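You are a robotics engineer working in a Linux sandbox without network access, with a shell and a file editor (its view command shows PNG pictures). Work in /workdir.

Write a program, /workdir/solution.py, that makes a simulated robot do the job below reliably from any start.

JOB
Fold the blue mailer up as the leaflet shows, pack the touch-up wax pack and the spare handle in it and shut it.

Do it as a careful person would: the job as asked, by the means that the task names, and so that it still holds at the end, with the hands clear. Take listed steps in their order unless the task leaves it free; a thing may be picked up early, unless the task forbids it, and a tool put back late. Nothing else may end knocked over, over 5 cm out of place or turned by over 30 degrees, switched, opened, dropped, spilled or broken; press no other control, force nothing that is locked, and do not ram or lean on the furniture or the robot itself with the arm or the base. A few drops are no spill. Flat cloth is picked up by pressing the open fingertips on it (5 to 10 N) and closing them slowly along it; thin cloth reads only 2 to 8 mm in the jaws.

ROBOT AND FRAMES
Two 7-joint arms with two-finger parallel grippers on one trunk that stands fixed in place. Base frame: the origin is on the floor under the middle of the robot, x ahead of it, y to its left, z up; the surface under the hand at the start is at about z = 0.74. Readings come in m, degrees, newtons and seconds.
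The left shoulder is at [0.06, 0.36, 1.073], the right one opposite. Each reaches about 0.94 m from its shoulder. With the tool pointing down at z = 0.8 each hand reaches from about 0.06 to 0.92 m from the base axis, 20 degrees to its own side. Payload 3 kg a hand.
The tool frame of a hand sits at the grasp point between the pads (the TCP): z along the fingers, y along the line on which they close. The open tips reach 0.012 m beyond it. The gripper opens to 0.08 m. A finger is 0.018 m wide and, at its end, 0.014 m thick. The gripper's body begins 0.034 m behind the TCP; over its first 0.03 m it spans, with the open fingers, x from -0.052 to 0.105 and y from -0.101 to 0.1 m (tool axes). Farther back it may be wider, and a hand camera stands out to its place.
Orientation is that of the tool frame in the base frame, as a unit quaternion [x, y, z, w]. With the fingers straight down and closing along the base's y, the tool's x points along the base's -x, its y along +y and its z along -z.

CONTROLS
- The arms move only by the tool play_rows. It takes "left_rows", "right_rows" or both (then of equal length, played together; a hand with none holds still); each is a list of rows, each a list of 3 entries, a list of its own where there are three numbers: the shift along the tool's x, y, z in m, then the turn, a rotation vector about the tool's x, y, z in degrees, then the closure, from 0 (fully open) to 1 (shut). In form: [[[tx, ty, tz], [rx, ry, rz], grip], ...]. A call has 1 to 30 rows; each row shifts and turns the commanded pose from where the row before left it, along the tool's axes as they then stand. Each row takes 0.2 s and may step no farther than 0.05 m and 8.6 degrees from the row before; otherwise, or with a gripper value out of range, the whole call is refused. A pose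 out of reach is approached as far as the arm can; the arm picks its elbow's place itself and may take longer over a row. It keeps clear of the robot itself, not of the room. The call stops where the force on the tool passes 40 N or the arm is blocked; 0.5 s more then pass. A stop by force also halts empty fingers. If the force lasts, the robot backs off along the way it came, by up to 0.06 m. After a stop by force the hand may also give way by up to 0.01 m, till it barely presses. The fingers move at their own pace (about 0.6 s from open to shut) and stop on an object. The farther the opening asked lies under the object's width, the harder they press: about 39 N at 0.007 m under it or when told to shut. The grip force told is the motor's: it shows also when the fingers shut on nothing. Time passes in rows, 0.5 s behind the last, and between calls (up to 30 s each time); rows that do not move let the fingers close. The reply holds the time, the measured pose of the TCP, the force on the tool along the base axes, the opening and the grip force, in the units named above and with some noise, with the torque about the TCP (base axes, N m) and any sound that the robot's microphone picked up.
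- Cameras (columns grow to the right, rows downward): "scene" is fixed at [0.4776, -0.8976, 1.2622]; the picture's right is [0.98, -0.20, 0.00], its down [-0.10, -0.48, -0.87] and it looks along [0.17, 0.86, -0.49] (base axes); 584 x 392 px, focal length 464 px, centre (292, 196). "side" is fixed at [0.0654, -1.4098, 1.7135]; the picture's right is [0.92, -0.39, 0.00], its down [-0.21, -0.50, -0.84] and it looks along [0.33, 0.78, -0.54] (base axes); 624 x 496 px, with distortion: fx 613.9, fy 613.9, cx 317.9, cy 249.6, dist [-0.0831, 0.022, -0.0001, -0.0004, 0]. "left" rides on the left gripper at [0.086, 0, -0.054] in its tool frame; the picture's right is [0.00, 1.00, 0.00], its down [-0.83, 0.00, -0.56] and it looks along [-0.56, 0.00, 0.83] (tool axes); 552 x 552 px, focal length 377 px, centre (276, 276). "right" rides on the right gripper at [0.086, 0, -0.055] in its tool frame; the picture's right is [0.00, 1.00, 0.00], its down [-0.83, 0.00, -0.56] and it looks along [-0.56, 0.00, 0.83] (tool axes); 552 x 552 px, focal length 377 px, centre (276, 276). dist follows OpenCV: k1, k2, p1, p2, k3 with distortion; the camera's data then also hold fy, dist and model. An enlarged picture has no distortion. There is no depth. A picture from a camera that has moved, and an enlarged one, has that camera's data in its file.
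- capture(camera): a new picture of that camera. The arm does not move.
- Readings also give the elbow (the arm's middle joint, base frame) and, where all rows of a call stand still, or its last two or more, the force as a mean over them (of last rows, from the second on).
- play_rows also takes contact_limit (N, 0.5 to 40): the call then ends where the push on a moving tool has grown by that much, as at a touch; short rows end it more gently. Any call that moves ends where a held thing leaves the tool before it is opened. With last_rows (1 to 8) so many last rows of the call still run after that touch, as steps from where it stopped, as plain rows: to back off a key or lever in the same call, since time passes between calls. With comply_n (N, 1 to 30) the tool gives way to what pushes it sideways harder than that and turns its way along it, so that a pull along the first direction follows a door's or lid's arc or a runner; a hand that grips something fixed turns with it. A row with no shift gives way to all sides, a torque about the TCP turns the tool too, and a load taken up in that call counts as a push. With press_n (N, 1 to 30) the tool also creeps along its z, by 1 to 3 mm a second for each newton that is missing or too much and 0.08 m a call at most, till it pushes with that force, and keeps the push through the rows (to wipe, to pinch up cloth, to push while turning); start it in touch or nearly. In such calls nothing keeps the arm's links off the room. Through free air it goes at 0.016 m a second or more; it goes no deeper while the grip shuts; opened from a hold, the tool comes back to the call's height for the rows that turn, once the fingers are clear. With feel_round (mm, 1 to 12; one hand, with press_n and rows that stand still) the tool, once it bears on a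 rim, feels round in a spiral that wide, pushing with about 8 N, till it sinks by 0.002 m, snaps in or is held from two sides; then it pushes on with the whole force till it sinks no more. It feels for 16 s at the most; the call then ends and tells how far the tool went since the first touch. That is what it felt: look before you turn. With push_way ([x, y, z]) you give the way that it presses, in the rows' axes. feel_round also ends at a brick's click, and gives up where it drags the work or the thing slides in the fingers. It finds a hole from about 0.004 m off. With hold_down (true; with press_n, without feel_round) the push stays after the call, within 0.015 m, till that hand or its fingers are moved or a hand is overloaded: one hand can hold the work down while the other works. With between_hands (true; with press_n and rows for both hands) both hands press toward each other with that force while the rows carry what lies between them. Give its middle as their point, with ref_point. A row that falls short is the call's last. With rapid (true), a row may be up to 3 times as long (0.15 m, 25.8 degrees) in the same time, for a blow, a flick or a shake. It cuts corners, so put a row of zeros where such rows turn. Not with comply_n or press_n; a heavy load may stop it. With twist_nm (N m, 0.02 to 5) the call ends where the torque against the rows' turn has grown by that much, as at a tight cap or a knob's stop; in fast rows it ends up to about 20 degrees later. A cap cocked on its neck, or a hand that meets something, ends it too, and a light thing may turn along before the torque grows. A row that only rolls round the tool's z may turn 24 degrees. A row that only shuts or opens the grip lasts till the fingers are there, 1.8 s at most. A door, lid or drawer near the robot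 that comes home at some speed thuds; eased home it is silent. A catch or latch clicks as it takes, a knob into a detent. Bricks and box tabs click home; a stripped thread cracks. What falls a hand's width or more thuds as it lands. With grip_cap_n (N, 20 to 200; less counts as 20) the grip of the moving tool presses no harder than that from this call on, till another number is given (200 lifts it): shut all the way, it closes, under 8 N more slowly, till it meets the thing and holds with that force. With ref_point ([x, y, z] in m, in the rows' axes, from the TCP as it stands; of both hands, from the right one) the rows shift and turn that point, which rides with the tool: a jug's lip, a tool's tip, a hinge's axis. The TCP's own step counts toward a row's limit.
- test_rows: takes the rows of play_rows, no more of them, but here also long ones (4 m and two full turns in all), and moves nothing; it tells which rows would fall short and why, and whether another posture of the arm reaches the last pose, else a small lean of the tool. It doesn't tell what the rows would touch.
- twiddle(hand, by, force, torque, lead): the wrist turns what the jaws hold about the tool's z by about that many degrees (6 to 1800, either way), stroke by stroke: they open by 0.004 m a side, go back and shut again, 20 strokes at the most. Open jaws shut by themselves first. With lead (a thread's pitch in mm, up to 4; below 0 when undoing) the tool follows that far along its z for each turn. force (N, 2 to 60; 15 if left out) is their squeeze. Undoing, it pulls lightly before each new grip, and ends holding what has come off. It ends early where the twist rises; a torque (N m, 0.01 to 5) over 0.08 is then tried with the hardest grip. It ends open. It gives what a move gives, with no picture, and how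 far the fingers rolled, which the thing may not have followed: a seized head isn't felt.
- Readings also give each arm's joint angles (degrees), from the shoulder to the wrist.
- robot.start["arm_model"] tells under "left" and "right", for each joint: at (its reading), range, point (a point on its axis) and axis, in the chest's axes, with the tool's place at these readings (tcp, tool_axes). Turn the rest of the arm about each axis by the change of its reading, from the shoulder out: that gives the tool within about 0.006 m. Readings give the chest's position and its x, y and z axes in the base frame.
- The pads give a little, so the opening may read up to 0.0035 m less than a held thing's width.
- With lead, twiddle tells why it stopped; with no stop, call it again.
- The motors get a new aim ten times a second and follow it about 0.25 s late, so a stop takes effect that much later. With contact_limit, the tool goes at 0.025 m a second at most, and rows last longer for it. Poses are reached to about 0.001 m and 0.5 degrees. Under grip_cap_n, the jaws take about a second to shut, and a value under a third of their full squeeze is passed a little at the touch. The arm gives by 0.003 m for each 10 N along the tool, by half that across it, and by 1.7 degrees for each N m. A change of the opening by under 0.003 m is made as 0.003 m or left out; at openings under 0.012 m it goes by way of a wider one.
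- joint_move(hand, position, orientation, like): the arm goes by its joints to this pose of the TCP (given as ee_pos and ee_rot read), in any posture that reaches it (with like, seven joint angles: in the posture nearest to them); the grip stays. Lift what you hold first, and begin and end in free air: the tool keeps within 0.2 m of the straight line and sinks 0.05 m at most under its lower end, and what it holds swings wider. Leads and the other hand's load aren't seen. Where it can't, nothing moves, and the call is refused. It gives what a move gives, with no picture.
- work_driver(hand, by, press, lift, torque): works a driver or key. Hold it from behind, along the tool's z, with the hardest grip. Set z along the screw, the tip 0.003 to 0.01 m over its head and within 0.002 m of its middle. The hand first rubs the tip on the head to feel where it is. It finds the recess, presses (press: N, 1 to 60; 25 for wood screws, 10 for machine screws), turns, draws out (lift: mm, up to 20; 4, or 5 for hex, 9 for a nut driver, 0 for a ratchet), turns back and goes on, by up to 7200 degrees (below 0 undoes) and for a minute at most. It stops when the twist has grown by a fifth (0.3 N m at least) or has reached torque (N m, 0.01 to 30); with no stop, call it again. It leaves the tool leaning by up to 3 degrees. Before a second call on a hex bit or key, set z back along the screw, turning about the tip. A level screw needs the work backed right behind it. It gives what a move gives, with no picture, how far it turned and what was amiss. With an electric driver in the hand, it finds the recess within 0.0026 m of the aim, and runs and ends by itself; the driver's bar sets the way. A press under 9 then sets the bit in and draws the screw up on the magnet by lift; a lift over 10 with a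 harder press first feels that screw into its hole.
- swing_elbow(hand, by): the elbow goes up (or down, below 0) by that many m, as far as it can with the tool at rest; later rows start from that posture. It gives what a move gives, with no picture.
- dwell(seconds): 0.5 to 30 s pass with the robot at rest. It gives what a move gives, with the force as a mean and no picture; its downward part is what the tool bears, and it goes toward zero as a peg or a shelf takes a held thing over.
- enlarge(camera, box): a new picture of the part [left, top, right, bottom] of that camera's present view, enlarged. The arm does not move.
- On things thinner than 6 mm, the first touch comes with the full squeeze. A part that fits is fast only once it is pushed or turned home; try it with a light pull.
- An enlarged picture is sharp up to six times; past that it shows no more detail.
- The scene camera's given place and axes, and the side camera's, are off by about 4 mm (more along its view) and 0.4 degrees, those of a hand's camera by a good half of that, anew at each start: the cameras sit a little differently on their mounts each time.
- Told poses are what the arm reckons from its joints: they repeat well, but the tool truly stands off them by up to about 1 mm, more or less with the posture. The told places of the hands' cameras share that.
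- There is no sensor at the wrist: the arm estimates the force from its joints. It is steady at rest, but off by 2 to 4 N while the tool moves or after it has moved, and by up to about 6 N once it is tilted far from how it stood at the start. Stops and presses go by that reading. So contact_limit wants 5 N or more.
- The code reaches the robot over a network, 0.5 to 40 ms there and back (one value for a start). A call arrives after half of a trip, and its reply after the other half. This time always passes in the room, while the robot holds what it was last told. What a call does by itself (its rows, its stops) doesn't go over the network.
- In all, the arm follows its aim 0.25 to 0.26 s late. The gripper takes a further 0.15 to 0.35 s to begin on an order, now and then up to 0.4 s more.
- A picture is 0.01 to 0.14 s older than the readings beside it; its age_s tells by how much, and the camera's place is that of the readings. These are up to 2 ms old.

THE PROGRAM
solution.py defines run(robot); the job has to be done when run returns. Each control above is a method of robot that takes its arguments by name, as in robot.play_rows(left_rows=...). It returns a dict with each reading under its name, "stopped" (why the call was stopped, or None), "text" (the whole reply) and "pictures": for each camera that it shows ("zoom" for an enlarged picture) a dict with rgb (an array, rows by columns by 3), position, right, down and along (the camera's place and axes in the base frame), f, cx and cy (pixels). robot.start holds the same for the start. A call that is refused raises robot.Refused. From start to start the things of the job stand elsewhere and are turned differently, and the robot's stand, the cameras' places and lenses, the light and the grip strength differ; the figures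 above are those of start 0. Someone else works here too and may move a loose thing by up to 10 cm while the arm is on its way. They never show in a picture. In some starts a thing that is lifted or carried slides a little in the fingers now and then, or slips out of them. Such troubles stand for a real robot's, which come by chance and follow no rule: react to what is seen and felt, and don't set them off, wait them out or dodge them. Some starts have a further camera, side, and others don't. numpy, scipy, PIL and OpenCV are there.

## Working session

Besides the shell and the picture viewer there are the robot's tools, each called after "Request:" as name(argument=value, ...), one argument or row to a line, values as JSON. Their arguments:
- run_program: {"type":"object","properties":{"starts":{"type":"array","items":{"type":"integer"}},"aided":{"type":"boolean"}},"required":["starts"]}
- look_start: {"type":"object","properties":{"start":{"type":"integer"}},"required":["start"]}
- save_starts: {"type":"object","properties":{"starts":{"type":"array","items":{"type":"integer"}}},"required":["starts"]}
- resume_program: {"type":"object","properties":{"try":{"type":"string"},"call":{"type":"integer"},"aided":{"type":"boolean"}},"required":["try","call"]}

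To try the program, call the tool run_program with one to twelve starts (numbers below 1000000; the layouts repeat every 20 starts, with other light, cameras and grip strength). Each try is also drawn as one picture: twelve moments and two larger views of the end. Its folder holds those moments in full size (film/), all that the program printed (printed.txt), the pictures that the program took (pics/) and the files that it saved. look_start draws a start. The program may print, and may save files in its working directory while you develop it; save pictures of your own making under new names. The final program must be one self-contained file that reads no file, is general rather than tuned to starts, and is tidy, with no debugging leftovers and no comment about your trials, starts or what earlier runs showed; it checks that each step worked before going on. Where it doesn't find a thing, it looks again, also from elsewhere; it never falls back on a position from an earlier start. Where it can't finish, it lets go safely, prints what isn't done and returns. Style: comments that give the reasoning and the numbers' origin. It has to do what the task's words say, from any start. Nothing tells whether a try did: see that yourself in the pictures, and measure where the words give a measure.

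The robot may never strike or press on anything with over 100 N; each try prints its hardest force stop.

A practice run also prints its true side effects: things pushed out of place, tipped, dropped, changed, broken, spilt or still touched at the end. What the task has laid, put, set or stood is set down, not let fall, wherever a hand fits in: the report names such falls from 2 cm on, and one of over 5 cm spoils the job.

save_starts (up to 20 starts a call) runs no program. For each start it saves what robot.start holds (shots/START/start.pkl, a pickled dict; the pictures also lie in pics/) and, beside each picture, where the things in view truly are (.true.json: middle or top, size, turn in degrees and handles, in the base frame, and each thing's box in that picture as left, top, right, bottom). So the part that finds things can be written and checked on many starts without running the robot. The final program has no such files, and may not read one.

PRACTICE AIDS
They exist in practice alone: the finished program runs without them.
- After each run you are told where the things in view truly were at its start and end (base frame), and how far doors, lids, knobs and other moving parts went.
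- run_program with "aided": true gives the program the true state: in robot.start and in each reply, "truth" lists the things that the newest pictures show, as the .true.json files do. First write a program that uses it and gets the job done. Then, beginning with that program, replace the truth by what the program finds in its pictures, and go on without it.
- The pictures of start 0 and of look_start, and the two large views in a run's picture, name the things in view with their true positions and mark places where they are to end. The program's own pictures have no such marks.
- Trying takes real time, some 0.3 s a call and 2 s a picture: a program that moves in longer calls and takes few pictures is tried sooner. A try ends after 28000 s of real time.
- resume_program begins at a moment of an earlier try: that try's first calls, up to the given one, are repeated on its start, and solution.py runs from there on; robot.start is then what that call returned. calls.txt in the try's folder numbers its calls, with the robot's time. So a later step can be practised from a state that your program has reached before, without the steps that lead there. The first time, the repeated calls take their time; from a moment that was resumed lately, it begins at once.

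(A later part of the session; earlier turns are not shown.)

```bash
cd /workdir && wc -l src/* && cat src/1_base* src/2_arms*
```

```text
  115 src/1_base.py
  157 src/2_arms.py
  107 src/3_model.py
  192 src/4_vision.py
  166 src/5_table.py
  202 src/6_poses.py
  759 src/7_job.py
   10 src/8_run.py
 1708 total
"""Fold the blue mailer up, pack the wax pack and the spare handle in it and shut it.

Lengths are in mm, angles in degrees and forces in N; metres appear only in the calls to the robot.

Three facts about the card shape the whole plan:
- A flat panel can't be picked off the table, so a finger gets under it where it overhangs the table's near edge,
  or where the other hand has lifted the box.
- A crease springs back to about 0.6 of the angle it was taken to, so every fold is overbent and held a moment.
- The box weighs far less than it takes to bend a crease, so one hand always holds it while the other folds.
Before each step the hand cameras measure the box against a model of its panels; after it they check the result.
"""
from collections import namedtuple
from contextlib import suppress

import cv2
import numpy as np
from scipy.optimize import minimize
from scipy.spatial.distance import cdist
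from scipy.spatial.transform import Rotation

# ---------------------------------------------------------------------------------------------------- geometry

TABLE = 740.0                                   # height of the work surface
SIDE = {'left': 1, 'right': -1}                 # sign of y on each arm's side of the robot
OTHER = {'left': 'right', 'right': 'left'}
TIP = (0, 0, 12)                                # middle of the fingertips in the tool frame; a tip is 18 x 14

Pose = namedtuple('Pose', 'p R g')              # TCP, tool axes, jaw opening (None keeps it)


class Trouble(Exception):
    """A step did not go as planned."""


def vec(*a):
    return np.array(a, float)


def sin(a):
    return np.sin(np.radians(a))


def cos(a):
    return np.cos(np.radians(a))


def bearing(d):
    return np.degrees(np.arctan2(d[1], d[0]))


def wrap(a):
    return (a + 180) % 360 - 180


def rx(a):
    return np.array([[1, 0, 0], [0, cos(a), -sin(a)], [0, sin(a), cos(a)]])


def ry(a):
    return np.array([[cos(a), 0, sin(a)], [0, 1, 0], [-sin(a), 0, cos(a)]])


def rz(a):
    return np.array([[cos(a), -sin(a), 0], [sin(a), cos(a), 0], [0, 0, 1]])


def steps(first, last, size):
    """Evenly spaced values from first to last, at most size apart."""
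    return np.linspace(first, last, int(np.ceil(abs(last - first) / size)) + 1)


def hand(az, lean=0, to=0):
    """Tool axes with the fingers down and the camera on the side az, the wrist then leaning toward the bearing to."""
    return rz(to) @ ry(lean) @ rz(az + 180 - to) @ np.diag([-1.0, 1, -1])


def attitude(h, R):
    """Tool axes as (az, lean toward x, lean toward y). The last joint's stops lie where the camera points across the
    robot, so az is unwrapped there: a straight line between two attitudes then never runs into them."""
    lean, to = np.degrees(np.arccos(np.clip(-R[2, 2], -1, 1))), bearing(-R[:, 2])
    az = SIDE[h] * bearing(rz(to) @ ry(-lean) @ rz(-to) @ R[:, 0])
    return vec(SIDE[h] * ((az + 75) % 360 - 75), lean * cos(to), lean * sin(to))


def shoulder(h):
    return vec(60, 360 * SIDE[h])


def reach(h, p):
    """Level distance from the shoulder. An upright hand at table height gets to about 790."""
    return np.hypot(*(p[:2] - shoulder(h)))


class Frame:
    """A place and a turn on the table."""

    def __init__(self, x, y, yaw):
        self.c, self.yaw, self.R = vec(x, y, TABLE), wrap(yaw), rz(yaw)

    def out(self, points):
        return self.c + np.asarray(points, float) @ self.R.T

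    def pose(self, at, R, g=None, point=TIP):
        """The pose that puts a point of the tool at `at` with the axes R, both given in this frame."""
        R = self.R @ R
        return Pose(self.out(at) - R @ vec(*point), R, g)

    def toward(self, goal, part):
        return Frame(*(self.c + (goal.c - self.c) * part)[:2], self.yaw + wrap(goal.yaw - self.yaw) * part)

    def gap(self, other, lever=100):
        """How far apart two frames are, a turn counted by what it does at the end of the lever."""
        return np.linalg.norm(other.c - self.c) + lever * abs(np.radians(wrap(other.yaw - self.yaw)))


# ---------------------------------------------------------------------------------------------------- the arms

class Arms:
    """Plays lists of absolute poses as the robot's relative rows."""

    def __init__(self, robot):
        self.robot, self.reading = robot, robot.start
        self.aim = {h: self.measured(h) for h in SIDE}
        self.clicks = 0                 # counts the clicks that are heard
        self.carrying = None            # the hand that has one of the two items in its jaws

    def note(self, reply):
        self.reading = {**self.reading, **reply}
        self.clicks += sum(line.count('click') for line in reply['text'].split('\n') if line.startswith('heard'))
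        return reply

    def measured(self, h):
        r = self.reading
        return Pose(1000 * vec(*r[h + '_ee_pos']), Rotation.from_quat(r[h + '_ee_rot']).as_matrix(), self.width(h))

    def width(self, h):
        return float(np.clip(1000 * self.reading[h + '_width'], 0, 80))

    def lift(self, h):
        """The upward force on the tool."""
        return self.reading[h + '_wrist_force'][2]

    def error(self, h, pose):
        """How far the tool is from a pose, in mm and degrees."""
        now = self.measured(h)
        return np.linalg.norm(now.p - pose.p), np.degrees(Rotation.from_matrix(now.R.T @ pose.R).magnitude())

    def resync(self, h):
        self.aim[h] = self.measured(h)._replace(g=self.aim[h].g)

    def rows(self, h, path):
        rows = []
        for pose in path:
            last = self.aim[h]
            turn = np.degrees(Rotation.from_matrix(last.R.T @ pose.R).as_rotvec())
            rows.append([(last.R.T @ (pose.p - last.p) / 1000).tolist(), turn.tolist(), float(1 - pose.g / 80)])
            self.aim[h] = pose
        return rows

    def play(self, paths, **options):
        """One pose a row; the hands' paths are equally long. Raises Trouble where a hand is stopped or falls short."""
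        for i in range(0, len(next(iter(paths.values()))), 30):
            part, before = {h: path[i:i + 30] for h, path in paths.items()}, self.reading
            reply = self.note(self.robot.play_rows(**{h + '_rows': self.rows(h, part[h]) for h in part}, **options))
            if reply['stopped']:
                for h in part:
                    self.resync(h)
                if 'left the tool' not in reply['stopped'] or self.carrying in part:
                    raise Trouble(reply['stopped'])
                # Card that moves between the jaws is told as a loss too; that is no reason to give up the fold.
                for h in part:
                    k = i + int(np.argmin([sum(self.error(h, pose)) for pose in part[h]]))
                    self.move(h, *paths[h][k:], step=3, **options)
                return
            for h in part:
                distance, angle = self.error(h, self.aim[h])
                load = max(np.linalg.norm(reading[h + '_wrist_force']) for reading in (before, reply))
                if distance > 12 + 0.4 * load or angle > 6:
                    self.resync(h)
                    raise Trouble(f'the {h} hand fell short of its aim')

    def line(self, h, poses, step, turn, count=None):
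        path, last = [], self.aim[h]
        for pose in poses:
            g = last.g if pose.g is None else float(np.clip(pose.g, 0, 80))
            a, b = attitude(h, last.R), attitude(h, pose.R)
            swing = abs(b[0] - a[0]) + np.hypot(*(b - a)[1:])
            n = count or max(1, int(np.ceil(max(np.linalg.norm(pose.p - last.p) / step, swing / turn) - 1e-6)))
            for part in np.arange(1, n + 1) / n:
                az, *lean = a + (b - a) * part
                path.append(Pose(last.p + (pose.p - last.p) * part, hand(az, np.hypot(*lean), bearing(lean)), g))
            last = path[-1]
        return path

    def move(self, h, *poses, step=40, turn=8, **options):
        """Through the poses in straight lines, at most step mm and turn degrees in a row of 0.2 s."""
        self.play({h: self.line(h, poses, step, turn)}, **options)

    def move_together(self, poses, step=40, **options):
        count = max(len(self.line(h, [pose], step, 8)) for h, pose in poses.items())
        self.play({h: self.line(h, [pose], step, 8, count) for h, pose in poses.items()}, **options)

    def feel(self, h, *poses):
        """A slow move that should meet nothing. 10 N is well over the force reading's drift of 2 to 4 N."""
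        self.move(h, *poses, step=5, contact_limit=10)

    def settle(self, h):
        """In free air the tool stands on the robot's own aim, so whatever the sum of the rows has drifted is taken out."""
        aim = self.aim[h]
        distance, angle = self.error(h, aim)
        if distance > 1 or angle > 0.7:
            self.resync(h)
            self.move(h, aim)

    def approach(self, h, *poses):
        self.move(h, *poses)
        self.settle(h)

    def bear(self, h, force):
        """Go on down till the upward force reads that much. The arm gives 1 mm for 2 to 3 N."""
        for _ in range(14):
            if self.lift(h) > force:
                return
            self.move(h, self.aim[h]._replace(p=self.aim[h].p - vec(0, 0, 1.5)))
        raise Trouble('nothing was felt under the hand')

    def press(self, h, pose_at, force):
        """Touch down and press with that force; pose_at(z) is the pose z above first touch."""
        idle = self.lift(h)
        self.feel(h, pose_at(2))
        self.move(h, pose_at(-2.5), step=3)
        self.bear(h, idle + force - 2)

    def grip(self, h, g, **options):
        self.move(h, self.aim[h]._replace(g=g), **options)

    def nip(self, h, width, **options):
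        """Shut the jaws on a thing of that width, and tell whether it is there. They stop just short of it first:
        pads that hit thin card at full pace bite in and don't let go of it. A smaller step than 3 mm isn't made."""
        self.grip(h, width + 4.3)
        self.grip(h, width + 0.7)
        self.grip(h, 0, **options)
        return abs(self.width(h) - width) < 1.6 + width / 15

    def raised(self, h, height):
        """The hand's aim, taken up till the TCP is at least that high over the table."""
        p, R, g = self.aim[h]
        return Pose(vec(p[0], p[1], max(p[2], TABLE + height)), R, g)

    def wait(self, seconds):
        self.note(self.robot.dwell(seconds=seconds))

    def lift_elbow(self, h):
        """A long turn of the hand leaves the elbow hanging inward, where it bars the other arm's way."""
        if self.reading[h + '_joint angles'][2] < -25:
            self.note(self.robot.swing_elbow(hand=h, by=0.2))

    def unwind(self, h):
        """The elbow drifts aside from move to move; put it back over the line to the hand. Free air only."""
        if abs(self.reading[h + '_joint angles'][2] - 10) < 8:
            return
        p, R, _ = self.aim[h]
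        inward = -SIDE[h] * bearing(p[:2] - shoulder(h))
        like = [inward - 10, 8, 10, 120, 0, 50, SIDE[h] * attitude(h, R)[0] + inward - 181]
        try:
            self.note(self.robot.joint_move(hand=h, position=(p / 1000).tolist(), like=[float(q) for q in like],
                                            orientation=Rotation.from_matrix(R).as_quat().tolist()))
        except self.robot.Refused:
            return
        self.resync(h)
```

```bash
cd /workdir && cat src/3_model* src/4_vision*
```

```text
# ---------------------------------------------------------------------------------------------------- the mailer
# The mailer's frame lies under the middle of its base, y toward the lid and x along the front wall. The outlines are
# those of the flat blank, measured in top views. The card is 3 thick and creases about its mid-plane.

Panel = namedtuple('Panel', 'parent crease axis outline')


def mirrored(half):
    return half + [(-x, y) for x, y in half[::-1]]


def arc(x, y, radius, first, last):
    return [(x + radius * cos(a), y + radius * sin(a)) for a in steps(first, last, 23)]


def die_cut():
    """The panels by name, parents first; those that come in pairs are named (name, sign of x)."""
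    panels = {
        'base': Panel(None, None, None, mirrored([(93.2, -54), (93.2, 54)])),
        'front': Panel('base', (0, -54), (-1, 0), mirrored(arc(0, -114.5, 10.5, 90, 0) + [(90, -114.5), (90, -54)])),
        'back': Panel('base', (0, 54), (1, 0), mirrored([(90, 54), (90, 115)])),
        'lid': Panel('back', (0, 115), (1, 0), mirrored([(82, 115), (82, 219.5)])),
        'tuck': Panel('lid', (0, 219.5), (1, 0), mirrored([(77.3, 219.5)] + arc(55.3, 251.8, 22, 0, 90))),
    }
    wing_curve = [(82 + e, 117.5 + 0.016 * e * e) for e in (0, 13, 26, 39, 51.6)]
    for s in (1, -1):
        for name, parent, outline in (
                ('front ear', 'front', [(90, -112), (115, -111), (139.4, -97), (139.4, -61), (135, -57), (90, -57)]),
                ('back ear', 'back', [(90, 57), (135, 57), (139.4, 61), (139.4, 97), (115, 111), (90, 112)]),
                ('wing', 'lid', wing_curve + [(133.6, 194), (82, 212)]),
                ('outer', 'base', [(93.2, -55.3), (154.4, -55.3), (154.4, 55.3), (93.2, 55.3)]),
                ('top', ('outer', s), [(154.4, -50.5), (161.1, -50.5), (161.1, 50.5), (154.4, 50.5)]),
                ('inner', ('top', s), [(161.1, -50.5), (219.3, -48), (219.3, 48), (161.1, 50.5)])):
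            panels[name, s] = Panel(parent, (s * outline[0][0], 0), (0, -s), [(s * x, y) for x, y in outline[::s]])
    return panels


PANELS = die_cut()
NAMES = list(PANELS)


def folded(angles):
    """For each panel the (R, t) that takes a point of the flat blank's mid-plane to its place in the mailer's frame.
    The base's own angle is how far it is tipped up about its back crease."""
    tip = rx(-angles.get('base', 0))
    places = {'base': (tip, vec(0, 54, 1.5) - tip @ vec(0, 54, 0))}
    for name in NAMES[1:]:
        parent, crease, axis, _ = PANELS[name]
        R, t = places[parent]
        turn = (rx if axis[0] else ry)(sum(axis) * angles.get(name, 0))
        places[name] = R @ turn, t + R @ (vec(*crease, 0) - turn @ vec(*crease, 0))
    return places


class Blank:
    """Tables over the flat blank: which panel lies where, and points along every panel's outline."""

    def __init__(self):
        self.labels = np.full((1200, 1200), -1, np.int16)           # two cells to the mm, the origin in the middle
        rows = []
        for i, name in enumerate(NAMES):
            corners = np.array(PANELS[name].outline)
            cv2.fillPoly(self.labels, [np.round((corners * 2 + 600) * 16).astype(np.int32)], i, shift=4)
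            for a, b in zip(corners, np.roll(corners, -1, 0)):      # the outlines run anticlockwise
                length = np.hypot(*(b - a))
                n = int(round(length / 5))
                rows += [(i, *(a + (b - a) * (k + 0.5) / n), 0, (b - a)[1] / length, (a - b)[0] / length, 0)
                         for k in range(n)]
        rows = np.array(rows)
        self.panel, self.point, self.outward = rows[:, 0].astype(int), rows[:, 1:4], rows[:, 4:]
        self.cut = self.label(self.point + self.outward) < 0        # a cut edge, not a crease

    def label(self, points):
        cells = np.clip(np.round(points[:, :2] * 2 + 600), 0, 1199).astype(int)
        return self.labels[cells[:, 1], cells[:, 0]]

    def covered(self, places, eye, points, in_front):
        """Which of the rays from eye through the points meet a panel (in_front: 3 mm or more before the point)."""
        hit = np.zeros(len(points), bool)
        limit = 1 - 3 / np.linalg.norm(points - eye, axis=1) if in_front else np.inf
        for i, name in enumerate(NAMES):
            R, t = places[name]
            start, rays = (eye - t) @ R, (points - eye) @ R
            part = -start[2] / np.where(rays[:, 2] == 0, 1e-9, rays[:, 2])
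            hit |= (part > 0) & (part < limit) & (self.label(start + part[:, None] * rays) == i)
        return hit


BLANK = Blank()


class Mailer:
    """Where the mailer is and how far each crease is folded."""

    def __init__(self, frame, angles):
        self.frame, self.angles = frame, dict(angles)

    def bent(self, angles):
        return Mailer(self.frame, {**self.angles, **angles})

    def points(self, which, flat):
        """Points given on the flat blank, with the numbers of their panels, in the base frame."""
        places = folded(self.angles)
        R, t = (np.array([places[name][k] for name in NAMES])[which] for k in (0, 1))
        return self.frame.out(np.einsum('nij,nj->ni', R, flat) + t)


# ---------------------------------------------------------------------------------------------------- pictures

def block(x, y, z):
    return np.array([(a, b, c) for a in x for b in y for c in z], float)


def arm_blocks(reading, h):
    """Convex lumps (base frame) that cover an arm from the fingertips to the elbow, a few mm larger than it."""
    p, R = 1000 * vec(*reading[h + '_ee_pos']), Rotation.from_quat(reading[h + '_ee_rot']).as_matrix()
    g = 500 * reading[h + '_width']
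    finger = np.vstack([block((-12, 12), (g - 2, g + 17), (15,)), block((-12, 12), (g - 2, g + 29), (-18, -36))])
    lumps = [finger, finger * (1, -1, 1), block((-32, 32), (-106, 106), (-31, -108)),
             block((-56, -28), (-21, 21), (-40, -86)), block((-65, 65), (-92, 65), (-105, -290)),
             np.vstack([block((72, 112), (-17, 17), (-44, -86)), block((25,), (-9, 9), (-82, -102))])]
    ends = vec(0, 0, -240) @ R.T + p, 1000 * vec(*reading[h + '_elbow'])
    return [lump @ R.T + p for lump in lumps] + [np.vstack([block(*[(-75, 75)] * 3) + end for end in ends])]


class View:
    """A picture of a hand's camera. error is how far the camera sits off its told place: mm and mrad in its own axes."""

    def __init__(self, h, reading, error):
        picture = reading['pictures'][h]
        self.hand, self.f = h, picture['f']
        self.centre = vec(picture['cx'], picture['cy']) - 0.5       # in array indices
        self.told = 1000 * vec(*picture['position']), np.array([picture[k] for k in ('right', 'down', 'along')])
        self.set_error(error)
        self.rgb = cv2.GaussianBlur(picture['rgb'].astype(np.float32), (0, 0), 0.8)
        red, blue = self.rgb[..., 0], self.rgb[..., 2]
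        self.contrast = blue - red
        # Under any of the casts the card reads 0.2 or more, and wood, floor and robot 0.05 or less.
        ratio = self.contrast / (blue + red + 12)
        self.blue = (ratio > 0.125).astype(np.float32)
        # A cut edge between two blue faces is only 2 or 3 pixels wide, and blur leaves no more of it than a dip.
        self.dipless = self.blue * (ratio > 0.72 * cv2.morphologyEx(ratio, cv2.MORPH_CLOSE, np.ones((7, 7), np.uint8)))
        self.open = np.zeros(red.shape, np.uint8)                   # 1 where the robot doesn't hide the scene
        self.open[4:-4, 4:-4] = 1
        for lump in arm_blocks(reading, h)[:2] + arm_blocks(reading, OTHER[h]):
            lump = (lump - self.eye) @ self.axes.T
            if lump[:, 2].max() > 20:
                pixels = self.f * lump[:, :2] / np.maximum(lump[:, 2:], 20) + self.centre
                cv2.fillConvexPoly(self.open, cv2.convexHull(pixels.astype(np.int32)), 0)

    def set_error(self, error):
        eye, axes = self.told
        self.eye, self.axes = eye + error[:3] @ axes, Rotation.from_rotvec(error[3:] / 1000).as_matrix() @ axes

    def project(self, points):
        d = (points - self.eye) @ self.axes.T
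        return self.f * d[..., :2] / np.maximum(d[..., 2:], 1) + self.centre

    def ray(self, pixels):
        d = (pixels - self.centre) / self.f
        return d @ self.axes[:2] + self.axes[2]

    def on_level(self, pixels, z):
        d = self.ray(pixels)
        return self.eye + d * (z - self.eye[2]) / np.minimum(d[..., 2:], -1e-3)

    def shows(self, pixels):
        return sample(self.open, pixels, cv2.INTER_NEAREST) > 0


def sample(image, pixels, how=cv2.INTER_LINEAR):
    """The image's values at a list or a table of pixels; 0 outside it."""
    if pixels.size == 0:
        return np.zeros(pixels.shape[:-1] + image.shape[2:], image.dtype)
    table = pixels.reshape(len(pixels), -1, 2).astype(np.float32)
    return cv2.remap(image, table, None, how).reshape(pixels.shape[:-1] + image.shape[2:])


# ---------------------------------------------------------------------------------------------------- fitting the mailer

Edges = namedtuple('Edges', 'panel flat pixel normal outline')


def visible_edges(mailer, view):
    """The outline points at which this view should show blue ending: against the background (outline is true),
    or against the brown cut edge of the card itself. normal is the picture's direction away from the blue."""
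    places = folded(mailer.angles)
    eye = (view.eye - mailer.frame.c) @ mailer.frame.R
    seen_from = np.array([(eye - places[name][1]) @ places[name][0] for name in NAMES])[BLANK.panel]
    face = np.sign(seen_from[:, 2:]) * vec(0, 0, 1.5)
    flat, along = BLANK.point + face, np.cross(vec(0, 0, 1), BLANK.outward)
    here, ahead, inside, behind = np.split(mailer.points(
        np.tile(BLANK.panel, 4), np.vstack([flat, flat + along, flat - 2 * BLANK.outward, flat - 2 * face])), 4)
    pixel = view.project(here)
    normal = (view.project(ahead) - pixel) @ np.array([[0, 1], [-1, 0]])
    normal /= np.linalg.norm(normal, axis=1, keepdims=True) + 1e-9
    normal *= np.sign(((pixel - view.project(inside)) * normal).sum(1, keepdims=True))
    brown = BLANK.cut & (((view.project(behind) - pixel) * normal).sum(1) > 2)
    hidden = BLANK.covered(places, eye, (inside - mailer.frame.c) @ mailer.frame.R, True)
    outline = ~BLANK.covered(places, eye, eye + view.ray(pixel + 4 * normal) @ mailer.frame.R, False)
    use = ~hidden & (outline | brown) & view.shows(pixel)
    return Edges(BLANK.panel[use], flat[use], pixel[use], normal[use], outline[use])


def edge_offsets(view, edges, span):
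    """How many pixels along its normal each point lies from the nearest end of blue; nan if none is within span."""
    ticks = np.arange(-span - 3, span + 4)
    pixels = edges.pixel[:, None] + ticks[:, None] * edges.normal[:, None]
    blue = np.where(edges.outline[:, None], sample(view.blue, pixels), sample(view.dipless, pixels)) > 0.5
    contrast = sample(view.contrast, pixels)
    ends = blue[:, 2:-3] & ~blue[:, 3:-2] & view.shows(pixels)[:, 5:]
    k = np.where(ends, abs(ticks[2:-3] + 0.5), np.inf).argmin(1)
    # To a fraction of a pixel: blur mixes the two colours linearly, so the blue shares across the edge add up to its place.
    across = np.take_along_axis(contrast, k[:, None] + np.arange(6), 1)
    low = across[:, 3:].min(1, keepdims=True)
    share = np.clip((across[:, 1:5] - low) / np.maximum(across[:, :1] - low, 1), 0, 1)
    return np.where(ends.any(1), ticks[k] + 0.5 + np.minimum.accumulate(share, 1).sum(1), np.nan)


def matches(mailer, views, tolerance=2.0):
    """For all visible edge points: whether they are outline, how well (0 to 1) the pictures bear them out, and their
    weight. Points that crowd together in a picture, as on a panel seen edge-on, share one vote."""
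    parts = []
    for view in views:
        edges = visible_edges(mailer, view)
        offsets = np.nan_to_num(edge_offsets(view, edges, int(2.5 * tolerance)), nan=99)
        crowd = np.exp(-0.5 * (cdist(edges.pixel, edges.pixel) / 2.5) ** 2).sum(1)
        parts.append((edges.outline, np.exp(-0.5 * (offsets / tolerance) ** 2), 1 / crowd))
    return [np.concatenate(column) for column in zip(*parts)]


def agreement(mailer, views):
    """The share of the model's outline that the pictures show."""
    outline, match, weight = matches(mailer, views)
    return (match * weight)[outline].sum() / max(weight[outline].sum(), 25)


def refine(mailer, views, spread, errors=None, spans=(20, 12, 8, 5, 4, 3, 3)):
    """Robust Gauss-Newton on the edge points for the frame and for the creases in spread (name: how far it may be off).
    With errors (hand: camera error) the cameras are calibrated along; the mounts are good to some 2.3 mm and 4 mrad."""
    creases, hands = list(spread), list(errors or ())
    first = np.concatenate([mailer.frame.c[:2], [mailer.frame.yaw], [mailer.angles.get(n, 0) for n in creases]]
                           + [np.zeros(6) for _ in hands])
    sigma = np.concatenate([[40, 40, 15], [spread[n] for n in creases]] + [[2.3, 2.3, 4.5, 4, 4, 4] for _ in hands])
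    x, cameras = first.copy(), 3 + len(creases)

    def apply(x):
        for view in views if hands else ():
            view.set_error(x[cameras + 6 * hands.index(view.hand):][:6])
        return Mailer(Frame(*x[:3]), {**mailer.angles, **dict(zip(creases, x[3:]))})

    for span in spans:
        edges = [visible_edges(apply(x), view) for view in views]
        offsets = np.concatenate([edge_offsets(view, e, span) for view, e in zip(views, edges)])

        def moved(x):
            model = apply(x)
            return np.concatenate([((view.project(model.points(e.panel, e.flat)) - e.pixel) * e.normal).sum(1)
                                   for view, e in zip(views, edges)])

        J = np.array([moved(x + 0.1 * unit) / 0.1 for unit in np.eye(len(x))]).T
        # Neighbouring points err together, so each counts as if it were good to 2 pixels only.
        weight = np.nan_to_num(0.25 / (1 + (3 * offsets / span) ** 2) ** 2)
        x += np.linalg.solve(J.T @ (weight[:, None] * J) + np.diag(sigma ** -2.0),
                             J.T @ (weight * np.nan_to_num(offsets)) + (first - x) / sigma ** 2)
    for i, h in enumerate(hands):
        errors[h] = x[cameras + 6 * i:][:6]
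    return apply(x)


def best_angle(mailer, views, name, angles, expected):
    """Try one crease at each of the angles: an edge point that is borne out counts for it, one that is not against it.
    Where the pictures say little, as of a hidden panel, the expected angle wins."""
    def score(angle):
        _, match, weight = matches(mailer.bent({name: angle}), views, 2.5)
        return (match - 0.35) @ weight - abs(angle - expected) / 45

    return mailer.bent({name: max(angles, key=score)})


def best_place(mailer, views, shifts, turns):
    """Coarse search over shifts in x and y and over turns: blue must lie just inside the outline and not just outside."""
    grid = np.array([(x, y, 0) for x in shifts for y in shifts])
    scores = np.zeros((len(turns), len(grid)))
    margin = max(4, 0.7 * (shifts[1] - shifts[0]))
    for view in views:
        image = cv2.GaussianBlur((2 * view.blue - 1) * view.open, (0, 0), 2)
        for i, turn in enumerate(turns):
            model = Mailer(Frame(*mailer.frame.c[:2], mailer.frame.yaw + turn), mailer.angles)
            edges = Edges(*(column[::2] for column in visible_edges(model, view)))
            edges = Edges(*(column[edges.outline] for column in edges))
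            points = model.points(edges.panel, edges.flat)
            out = edges.normal @ view.axes[:2] * margin
            for sign in (1, -1):
                scores[i] += sign * sample(image, view.project(grid[:, None] + points - sign * out)).sum(1)
    i, k = np.unravel_index(scores.argmax(), scores.shape)
    return Mailer(Frame(*(mailer.frame.c + grid[k])[:2], mailer.frame.yaw + turns[i]), mailer.angles)
```

```bash
cd /workdir && cat src/5_table* src/6_poses*
```

```text
# ---------------------------------------------------------------------------------------------------- table and items

CELL = 3.0                                                          # side of a cell of the maps of the table
MAP = np.stack(np.meshgrid(np.arange(330, 1050, CELL), np.arange(-750, 750, CELL), indexing='ij'), -1)


def cells(points):
    """(column, row) in the maps of points on the table."""
    return (np.asarray(points)[..., 1::-1] - MAP[0, 0, ::-1]) / CELL


def top_view(views, images, z):
    """The mean of one image for each view, laid on the level z over the table; nan where no view shows the cell."""
    points = np.dstack([MAP, np.full(MAP.shape[:2], TABLE + z)])
    shown = [view.shows(view.project(points)) for view in views]
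    total = sum(sample(image, view.project(points)) * s for view, image, s in zip(views, images, shown))
    return np.where(sum(shown) > 0, total / np.maximum(sum(shown), 1), np.nan).astype(np.float32)


def warm(view):
    """1 on wood and the handle. They are a good deal redder than blue, unlike paper and card; the floor can be so too
    under a warm cast, but it is only a third as bright."""
    red, blue = view.rgb[..., 0], view.rgb[..., 2]
    reddish = red - blue > 0.135 * (red + blue + 12)
    return (reddish & (red > 0.5 * np.percentile(red * reddish, 95))).astype(np.float32)


def tints(view):
    """How much redder (log of red over green) and how much greyer (blue over red) each pixel is than the wood near it.
    Ratios are the same in light and shadow, and the comparison takes out the camera's cast."""
    log = np.log(view.rgb + 8)
    ratios = np.dstack([log[..., 0] - log[..., 1], log[..., 2] - log[..., 0]])
    wood = (warm(view) * view.open)[..., None] + 1e-6
    for _ in range(2):
        near = cv2.blur(ratios * wood, (91, 91)) / cv2.blur(wood, (91, 91))[..., None]
        wood = wood * (abs(ratios - near) < (0.08, 0.15)).all(2, keepdims=True) + 1e-6
    return np.moveaxis(ratios - near, 2, 0)


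def find_blank(views):
    """The flat blank: the largest blue patch on the table gives a first place, the search over all turns the rest."""
    blue = (top_view(views, [view.blue for view in views], 3) > 0.5).astype(np.uint8)
    count, _, stats, middles = cv2.connectedComponentsWithStats(blue)
    if count < 2:
        raise Trouble('no blue card is in view')
    column, row = middles[1 + stats[1:, cv2.CC_STAT_AREA].argmax()]
    guess = Mailer(Frame(*MAP[int(row), int(column)], 0), {})
    return refine(best_place(guess, views, steps(-105, 105, 15), steps(0, 354, 6)), views, {})


def find_table(views):
    """x of the table's near edge, which runs across the robot's front, and the map of the bare or card-covered top."""
    wood = top_view(views, [warm(view) for view in views], 0)
    # Across the edge the floor turns into wood in every column at once; the legs and the card spoil only some columns.
    band = wood[:, abs(MAP[0, :, 1]) < 450]
    rise = np.nan_to_num(band[4:] - band[:-4]).mean(1)
    rows = np.flatnonzero(MAP[2:-2, 0, 0] < 700)
    k = rows[rise[rows].argmax()]
    if rise[k] < 0.25:
        raise Trouble("the table's edge is not in view")
    near = slice(max(k - 4, 0), k + 5)
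    edge = np.average(MAP[2:-2, 0, 0][near], weights=np.maximum(rise[near], 0) ** 2)
    card = top_view(views, [view.blue for view in views], 3)
    return edge, (wood + card > 0.6) & (MAP[..., 0] > edge)


def strap(line, thickness):
    """A bent strip as four-cornered pieces."""
    line = np.array(line, float)
    along = np.diff(line, axis=0)
    side = along[:, ::-1] * (-1, 1) / np.linalg.norm(along, axis=1, keepdims=True) * thickness / 2
    return [np.array([a - s, b - s, b + s, a + s]) for a, b, s in zip(line, line[1:], side)]


# Both items are 18 high, with x along their length. grip is the y at which the jaws close on `width`, and `opening` what
# they open to before; a fit counts from `overlap` on, which for a thin thing is less. The handle lies on its side:
# a 4.5 mm strap, its feet toward +y and its bow toward -y.
Item = namedtuple('Item', 'name pieces grip width opening overlap')
WAX = Item('wax pack', strap([(-45, 0), (45, 0)], 36), 0, 36, 54, 0.8)
HANDLE = Item('handle', strap(mirrored([(62.5, 14.3), (41.5, 14.3), (34, 1), (25, -6.7), (13, -12.2), (4, -14.2)]), 4.5),
              -14.2, 4.5, 26, 0.68)


def item_image(item, view, mailer):
    """From -1 to 1: how much each pixel has the item's colour. The wax pack is white and navy, the handle copper."""
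    red, grey = tints(view)
    image = np.clip((red - 0.075) / 0.05 if item is HANDLE else (grey - 0.15) / 0.08, -1, 1).astype(np.float32)
    card = np.zeros(image.shape, np.uint8)
    for i, name in enumerate(NAMES):
        outline = np.pad(PANELS[name].outline, ((0, 0), (0, 1)))
        cv2.fillPoly(card, [view.project(mailer.points([i] * len(outline), outline)).astype(np.int32)], 1)
    # The card is greyer than wood as well, and so is the blur along its edge.
    image[cv2.dilate(card * (view.blue > 0), np.ones((7, 7), np.uint8)) > 0] = -0.3
    return image * view.open


def silhouette(item, frame, view, corner, shape, levels):
    """What this view would show of the item between the levels, in a window of the picture that starts at corner."""
    image = np.zeros((2 * shape[0], 2 * shape[1]), np.uint8)
    for piece in item.pieces:
        solid = np.vstack([np.pad(piece, ((0, 0), (0, 1)), constant_values=z) for z in levels])
        pixels = (view.project(frame.out(solid)) - corner) * 2 + 0.5
        cv2.fillConvexPoly(image, cv2.convexHull(np.round(pixels * 8).astype(np.int32)), 255, shift=3)
    return cv2.resize(image, shape[::-1], interpolation=cv2.INTER_AREA) / 255


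def fit_item(item, guess, views, images, floor=0):
    """Shift and turn the item till it covers its colour. Returns its frame and the overlap (0 to 1) of the two.
    Only its top has to show that colour: in the shade its sides take on the wood's."""
    windows = []
    for view, image in zip(views, images):
        pixels = view.project(guess.out(block((-85, 85), (-45, 45), (floor, floor + 18))))
        (left, top), (right, bottom) = np.clip([pixels.min(0), pixels.max(0)], 0, image.shape[::-1]).astype(int)
        if view.shows(view.project(guess.out([(0, 0, 9)])))[0]:
            windows.append((view, vec(left, top), image[top:bottom, left:right]))
    if not windows:
        return guess, 0

    def drawn(x):
        return [(*(silhouette(item, Frame(*x), view, corner, part.shape, levels)
                   for levels in ((floor, floor + 18), (floor + 18,))), part) for view, corner, part in windows]

    def misfit(x):
        return -sum((np.where(part > 0, whole, 0.9 * top + 0.1 * whole) * part).sum() for whole, top, part in drawn(x))

    x = vec(*guess.c[:2], guess.yaw)
    x = minimize(misfit, x, method='Nelder-Mead',
                 options={'initial_simplex': x + np.vstack([np.zeros(3), 4 * np.eye(3)]), 'xatol': 0.2, 'fatol': 5}).x
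    both = either = 0
    for whole, top, part in drawn(x):
        around = cv2.dilate(whole, np.ones((13, 13), np.uint8)) > 0.5
        both += ((whole > 0.5) & (part > 0)).sum()
        either += (((top > 0.5) & (part < 0)) | (around & (part > 0))).sum()
    return Frame(*x), both / max(either, 1)


def find_item(item, views, mailer, area):
    """The item's frame, or None: slide its footprint over the part `area` of the map, then fit it in the pictures."""
    images = [item_image(item, view, mailer) for view in views]
    colour = np.nan_to_num(top_view(views, images, 11), nan=-0.5)
    found = []
    for yaw in range(0, 360 if item is HANDLE else 180, 10):
        foot = np.zeros((61, 61), np.uint8)
        for piece in item.pieces:
            cv2.fillConvexPoly(foot, np.round((piece @ rz(yaw)[1::-1, :2].T / CELL + 30) * 8).astype(np.int32), 1, shift=3)
        ring = cv2.dilate(foot, np.ones((11, 11), np.uint8)) - cv2.dilate(foot, np.ones((5, 5), np.uint8))
        score = np.where(area, cv2.filter2D(colour, -1, foot / foot.sum() - ring / ring.sum()), -9)
        found.append((score.max(), yaw, MAP.reshape(-1, 2)[score.argmax()]))
    _, yaw, place = max(found, key=lambda f: f[0])
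    frame, overlap = fit_item(item, Frame(*place, yaw), views, images)
    return frame if overlap > item.overlap else None



def in_box(item, view, M):
    """Whether a view from above shows the item in the open box, where nothing else is paler or redder than the card.
    The wax pack's white label is a patch of 62 x 36, the handle a strip of 140 x 4.5 at least and redder than wood."""
    cell = block(range(-80, 81), range(-48, 49), (21,)).reshape(161, 97, 3)
    red, _, blue = np.moveaxis(sample(view.rgb, view.project(M.out(cell))), 2, 0)
    wood = np.median(view.rgb[warm(view) > 0], axis=0)
    pale = red > np.maximum(0.7 * blue, 0.15 * wood[0])
    copper = pale & (red * wood[2] > 0.9 * blue * wood[0])
    if item is HANDLE:
        return copper.sum() > 120
    return (cv2.blur((pale & ~copper).astype(np.float32), (13, 13)) > 0.75).sum() > 200

# ---------------------------------------------------------------------------------------------------- hand poses
# M is the mailer's frame and s the sign of x on the side that a hand works from. Once the box faces the robot,
# s = 1 is the right hand's side. Hands lean sideways wherever they can: a lean toward the shoulder straightens the wrist.

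HAND_AT = {1: 'right', -1: 'left'}


def outward(s):
    return 90 - 90 * s


def lookout(h, target, az, slant, distance):
    """The open hand with its camera at the bearing az from the target (mirrored for the right hand), looking down at it
    slant degrees off the vertical. The target is 27 degrees off the tool's z: mid-picture, clear of the fingers."""
    az *= SIDE[h]
    R = hand(az, slant - 27, az)
    eye = target + distance * vec(sin(slant) * cos(az), sin(slant) * sin(az), cos(slant))
    return Pose(eye - R @ vec(86, 0, -54), R, 80)


def touch(at, normal, R, half_width=14):
    """The TCP that puts the leading corner of the shut fingertips on the point `at` of a face with that normal."""
    lead = np.clip(-6 * normal @ R, -1, 1)
    return at + 1.5 * normal - R @ vec(9 * lead[0], half_width * lead[1], 12)


def in_frame(M, axes, origin, tcp, R, g):
    return M.pose(origin + axes @ tcp, axes @ R, g, (0, 0, 0))


# The cage: two shut hands stand in opposite inside corners of the flat blank, which then follows them exactly.
CAGES = [((-s * 139.4, -55.3), back) for s in (1, -1) for back in ((s * 139.4, 55.3), (s * 77.3, 219.5))]


def cage_pose(M, corner, az, gap, z):
    half = vec(9, 14) if az % 180 == 0 else vec(14, 9)
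    return M.pose((*(corner + np.sign(corner) * (half + gap)), z), hand(az), 0)


def plan_cage(start, goal):
    """Corners for the two hands and the farthest frame on the way to goal that they can take the blank to, or None.
    The hands must stay in reach, and within 52 degrees of side by side, or the arms get in each other's way."""
    for part in (1, 0.75, 0.5, 0.35, 0.2):
        options = []
        for left, right in CAGES + [pair[::-1] for pair in CAGES]:
            strain = 0
            for k in (0, 0.5, 1):
                l, r = start.toward(goal, part * k).out([(*left, 0), (*right, 0)])
                strain = max(strain, abs(wrap(bearing(l - r) - 90)) / 52,
                             (reach('left', l) - 600) / 160, (reach('right', r) - 600) / 160)
            options.append((strain, left, right))
        strain, left, right = min(options)
        if strain < 1:
            return {'left': left, 'right': right}, start.toward(goal, part)
    return None


def ramp(M, sy, x, angle, radius, lean):
    """Shut fingertips on the outer face of the front (sy = -1) or back wall at that angle, radius from its crease."""
    R, normal = hand(-90 * sy, lean, 90 * sy), vec(0, sy * sin(angle), -cos(angle))
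    at = vec(x, sy * (54 + radius * cos(angle)), 1.5 + radius * sin(angle)) + 1.5 * normal
    return M.pose(at, R, 0, (9 * np.clip(-8 * normal @ R[:, 0], -1, 1), 0, 12))


def wall_frame(sy, angle):
    """Axes and origin of the front or back wall; when it stands upright, the axes are the mailer's own."""
    return rx(sy * (angle - 90)), vec(0, sy * 54, 1.5)


def clamp_pose(mailer, x, lean, z=47, g=None):
    """The jaws astride the front wall, in line with it, so that shutting them doesn't tip the box."""
    out = outward(np.sign(x))
    R, t = folded(mailer.angles)['front']
    return in_frame(mailer.frame, R @ rx(90), R @ vec(0, -54, 0) + t, vec(x, 0, z), hand(out, lean, out), g)


def front_ear_pose(M, s, wall, angle, z=41):
    """Upright fingers on the outer face of a front ear; the card bears on their flare, which is 16 wide there."""
    R = hand(-90, 6, outward(s))
    at = vec(s * 90, 0, z) + np.interp(angle, (0, 90), (22, 27)) * vec(s * cos(angle), sin(angle), 0)
    return in_frame(M, *wall_frame(-1, wall), touch(at, vec(s * sin(angle), -cos(angle), 0), R, 16), R, 0)


def back_ear_pose(M, s, wall, angle):
    """The rear finger of a part-open hand sweeps a back ear from the side, under the wing. With the jaws open
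    the camera stays in front of the wing; they shut as the ear goes round, to fit between it and the front ear."""
    def by_angle(angles, values):
        return np.interp(angle, angles, values)

    out = outward(s)
    axes, origin = wall_frame(1, wall + by_angle((-10, 20, 70, 110), (0, 5, 5, 0)))
    g = by_angle((-40, 0, 70, 110), (78, 36, 36, 0))
    R = rx(4) @ hand(out + 180, by_angle((70, 120), (62, 58)), out)
    at = (vec(s * 90, 0, by_angle((60, 120), (44, 31))) + 1.5 * vec(s * sin(angle), cos(angle), 0)
          + by_angle((50, 110), (38, 27)) * vec(s * cos(angle), -sin(angle), 0))
    corner = vec(9, np.sign(R[1, 1]) * (g / 2 + by_angle((80, 100), (0, 14))), 12)
    return in_frame(M, axes, origin, at - R @ corner, R, g)


def side_face(s, outer, rolled, along):
    """A point on the outer face of a side strip, `along` the inner wall, and the normal there.
    outer is the outer wall's angle and rolled that of the two creases of the wall's top together."""
    def way(a):
        return vec(s * cos(a), 0, sin(a))

    normal = way(outer + rolled - 90)
    return (vec(s * 93.2, 0, 1.5) + 61.2 * way(outer) + 6.7 * way(outer + rolled / 2) + along * way(outer + rolled)
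            + 1.5 * normal), normal


def side_ramp(M, s, outer, along, lean):
    R = hand(outward(s) + 180, lean, outward(s))
    at, normal = side_face(s, outer, 0, along)
    return M.pose(at + vec(0, -8, 0), R, 0, (9 * np.clip(-8 * normal @ R[:, 0], -1, 1), 0, 12))


def side_roll(M, s, total, g=None, along=None):
    """The inner fingertip on the inner wall when that has turned by total: first the whole strip stands up, then the
    wall rolls over and down while the other fingertip backs the outer wall. Toward the end the hand leans inward, which
    lifts the inner fingertip: it then pushes the wall sideways instead of jamming the tabs on the floor."""
    lean = np.interp(total, (90, 180, 240), (40, 28, -12))
    at, normal = side_face(s, min(total, 90), max(total - 90, 0),
                           along or np.interp(total, (30, 90, 180, 246), (48, 42, 38, 42)))
    across = vec(-s * cos(lean), 0, sin(lean))
    if g is None:
        backing = (95.2 + 20 * max(0, -sin(lean)) - s * at[0]) / cos(lean)
        g = np.interp(total, (40, 90, 150), (0, 44, 52)) if total < 180 else backing
    at = at - across * (g / 2 + 7 - 7 * np.clip(5 * normal @ across, -1, 1))
    return M.pose(at + vec(0, -4, 0), hand(-90, lean, outward(s)), g)


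def pinch_pose(M, s, g, lean, z):
    """The jaws round both walls of a side, which are 9.7 thick together."""
    across = vec(-s * cos(lean), 0, sin(lean))
    return M.pose(vec(s * (95.2 - 20 * sin(lean)), -4, z) + across * max(g, 9.7) / 2, hand(-90, lean, outward(s)), g)


def lid_frame(back, lid):
    """Axes (x, outward, along the lid) and the origin on the lid's crease."""
    axes, origin = wall_frame(1, back)
    return axes @ rx(lid), origin + axes @ vec(0, 0, 61)


def wing_pose(M, s, back, lid, angle):
    """Shut fingers from the side on a wing's outer face. The push tilts back wall and lid forward by 3 and 5 degrees."""
    def by_angle(angles, values):
        return np.interp(angle, angles, values)

    R = rz(-s * by_angle((0, 60, 150), (5, 15, 8))) @ hand(outward(s) + 180, 68, outward(s))
    at = vec(s * 82, 0, by_angle((60, 110), (40, 50))) + by_angle((60, 120), (33, 31)) * vec(s * cos(angle), -sin(angle), 0)
    frame = lid_frame(back + by_angle((0, 20, 70, 110), (0, 3, 3, -1)), lid + by_angle((0, 20, 70, 110), (1, 3, 3, -1)))
    return in_frame(M, *frame, touch(at, vec(s * sin(angle), cos(angle), 0), R), R, 0)


def tuck_pose(M, s, back, lid, height=42, g=None):
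    """The jaws astride the tuck flap, which stands upright whatever the lid's angle."""
    axes, origin = lid_frame(back, lid)
    return M.pose(origin + axes @ vec(s * 35, 0, 104.5) + vec(0, 0, height), hand(outward(s), 25, outward(s)), g, (0, 0, 0))


def wall_top_pose(M, s, z):
    """Both fingertips end-on on the outer edge of a side wall's top, leaning out so that lid and wing pass the hand."""
    return M.pose((s * 94.7, 4, z), hand(outward(s), 39, outward(s)), 66, (-3, 0, 12))


def on_lid(lid, short, off=1.5):
    """(y, z) of the point `short` before the lid's far crease and `off` outside its mid-plane, the back wall upright."""
    return vec(55, 62.5) + (104.5 - short) * vec(-sin(lid), cos(lid)) + off * vec(cos(lid), sin(lid))


def lid_push_pose(M, s, lid, off=0):
    """Shut fingers from the side on the lid's outer face. A push on the tuck flap would only fold that."""
    R = hand(outward(s) + 180, 62, outward(s))
    return M.pose(touch(vec(s * 64, *on_lid(lid, 22, off)), vec(0, cos(lid), sin(lid)), R), R, 0, (0, 0, 0))


def astride_pose(M, s, rear, lean, g):
    """The rear fingertip's inner corner at rear = (y, z), the wrist leaning toward the front."""
    return M.pose((-s * 10, *(rear - g / 2 * vec(cos(lean), sin(lean)))), hand(outward(s), lean, -90), g)


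def vee_pose(M, s, lid, tuck, short, along):
    """One fingertip on the lid and one on the tuck flap. Both creases spring against them, so both angles are set."""
    rear, a = on_lid(lid, short), lid + tuck
    across = rear - (on_lid(lid, 0, 0) + along * vec(-sin(a), cos(a)) + 1.5 * vec(cos(a), sin(a)))
    return astride_pose(M, s, rear, bearing(across), np.hypot(*across))


def grasp_axes(h, at, azimuths):
    """Tool axes for taking a thing at `at` with the camera at one of the azimuths: upright, or leaning as little as the
    reach asks, and rather along the thing than across it, which would tilt the pads. None if it is out of reach."""
    options = []
    for az in azimuths:
        turn = (SIDE[h] * az + 75) % 360 - 75
        for along in range(-30, 31, 5):
            for across in (-10, -5, 0, 5, 10):
                R = rz(az) @ ry(along) @ rx(across) @ hand(0)
                if -45 < turn < 245 and reach(h, at - 190 * R[:, 2]) < 780:
                    options.append((abs(along) + 3 * abs(across) + abs(turn - 120) / 40, len(options), R))
    return min(options)[2] if options else None
```

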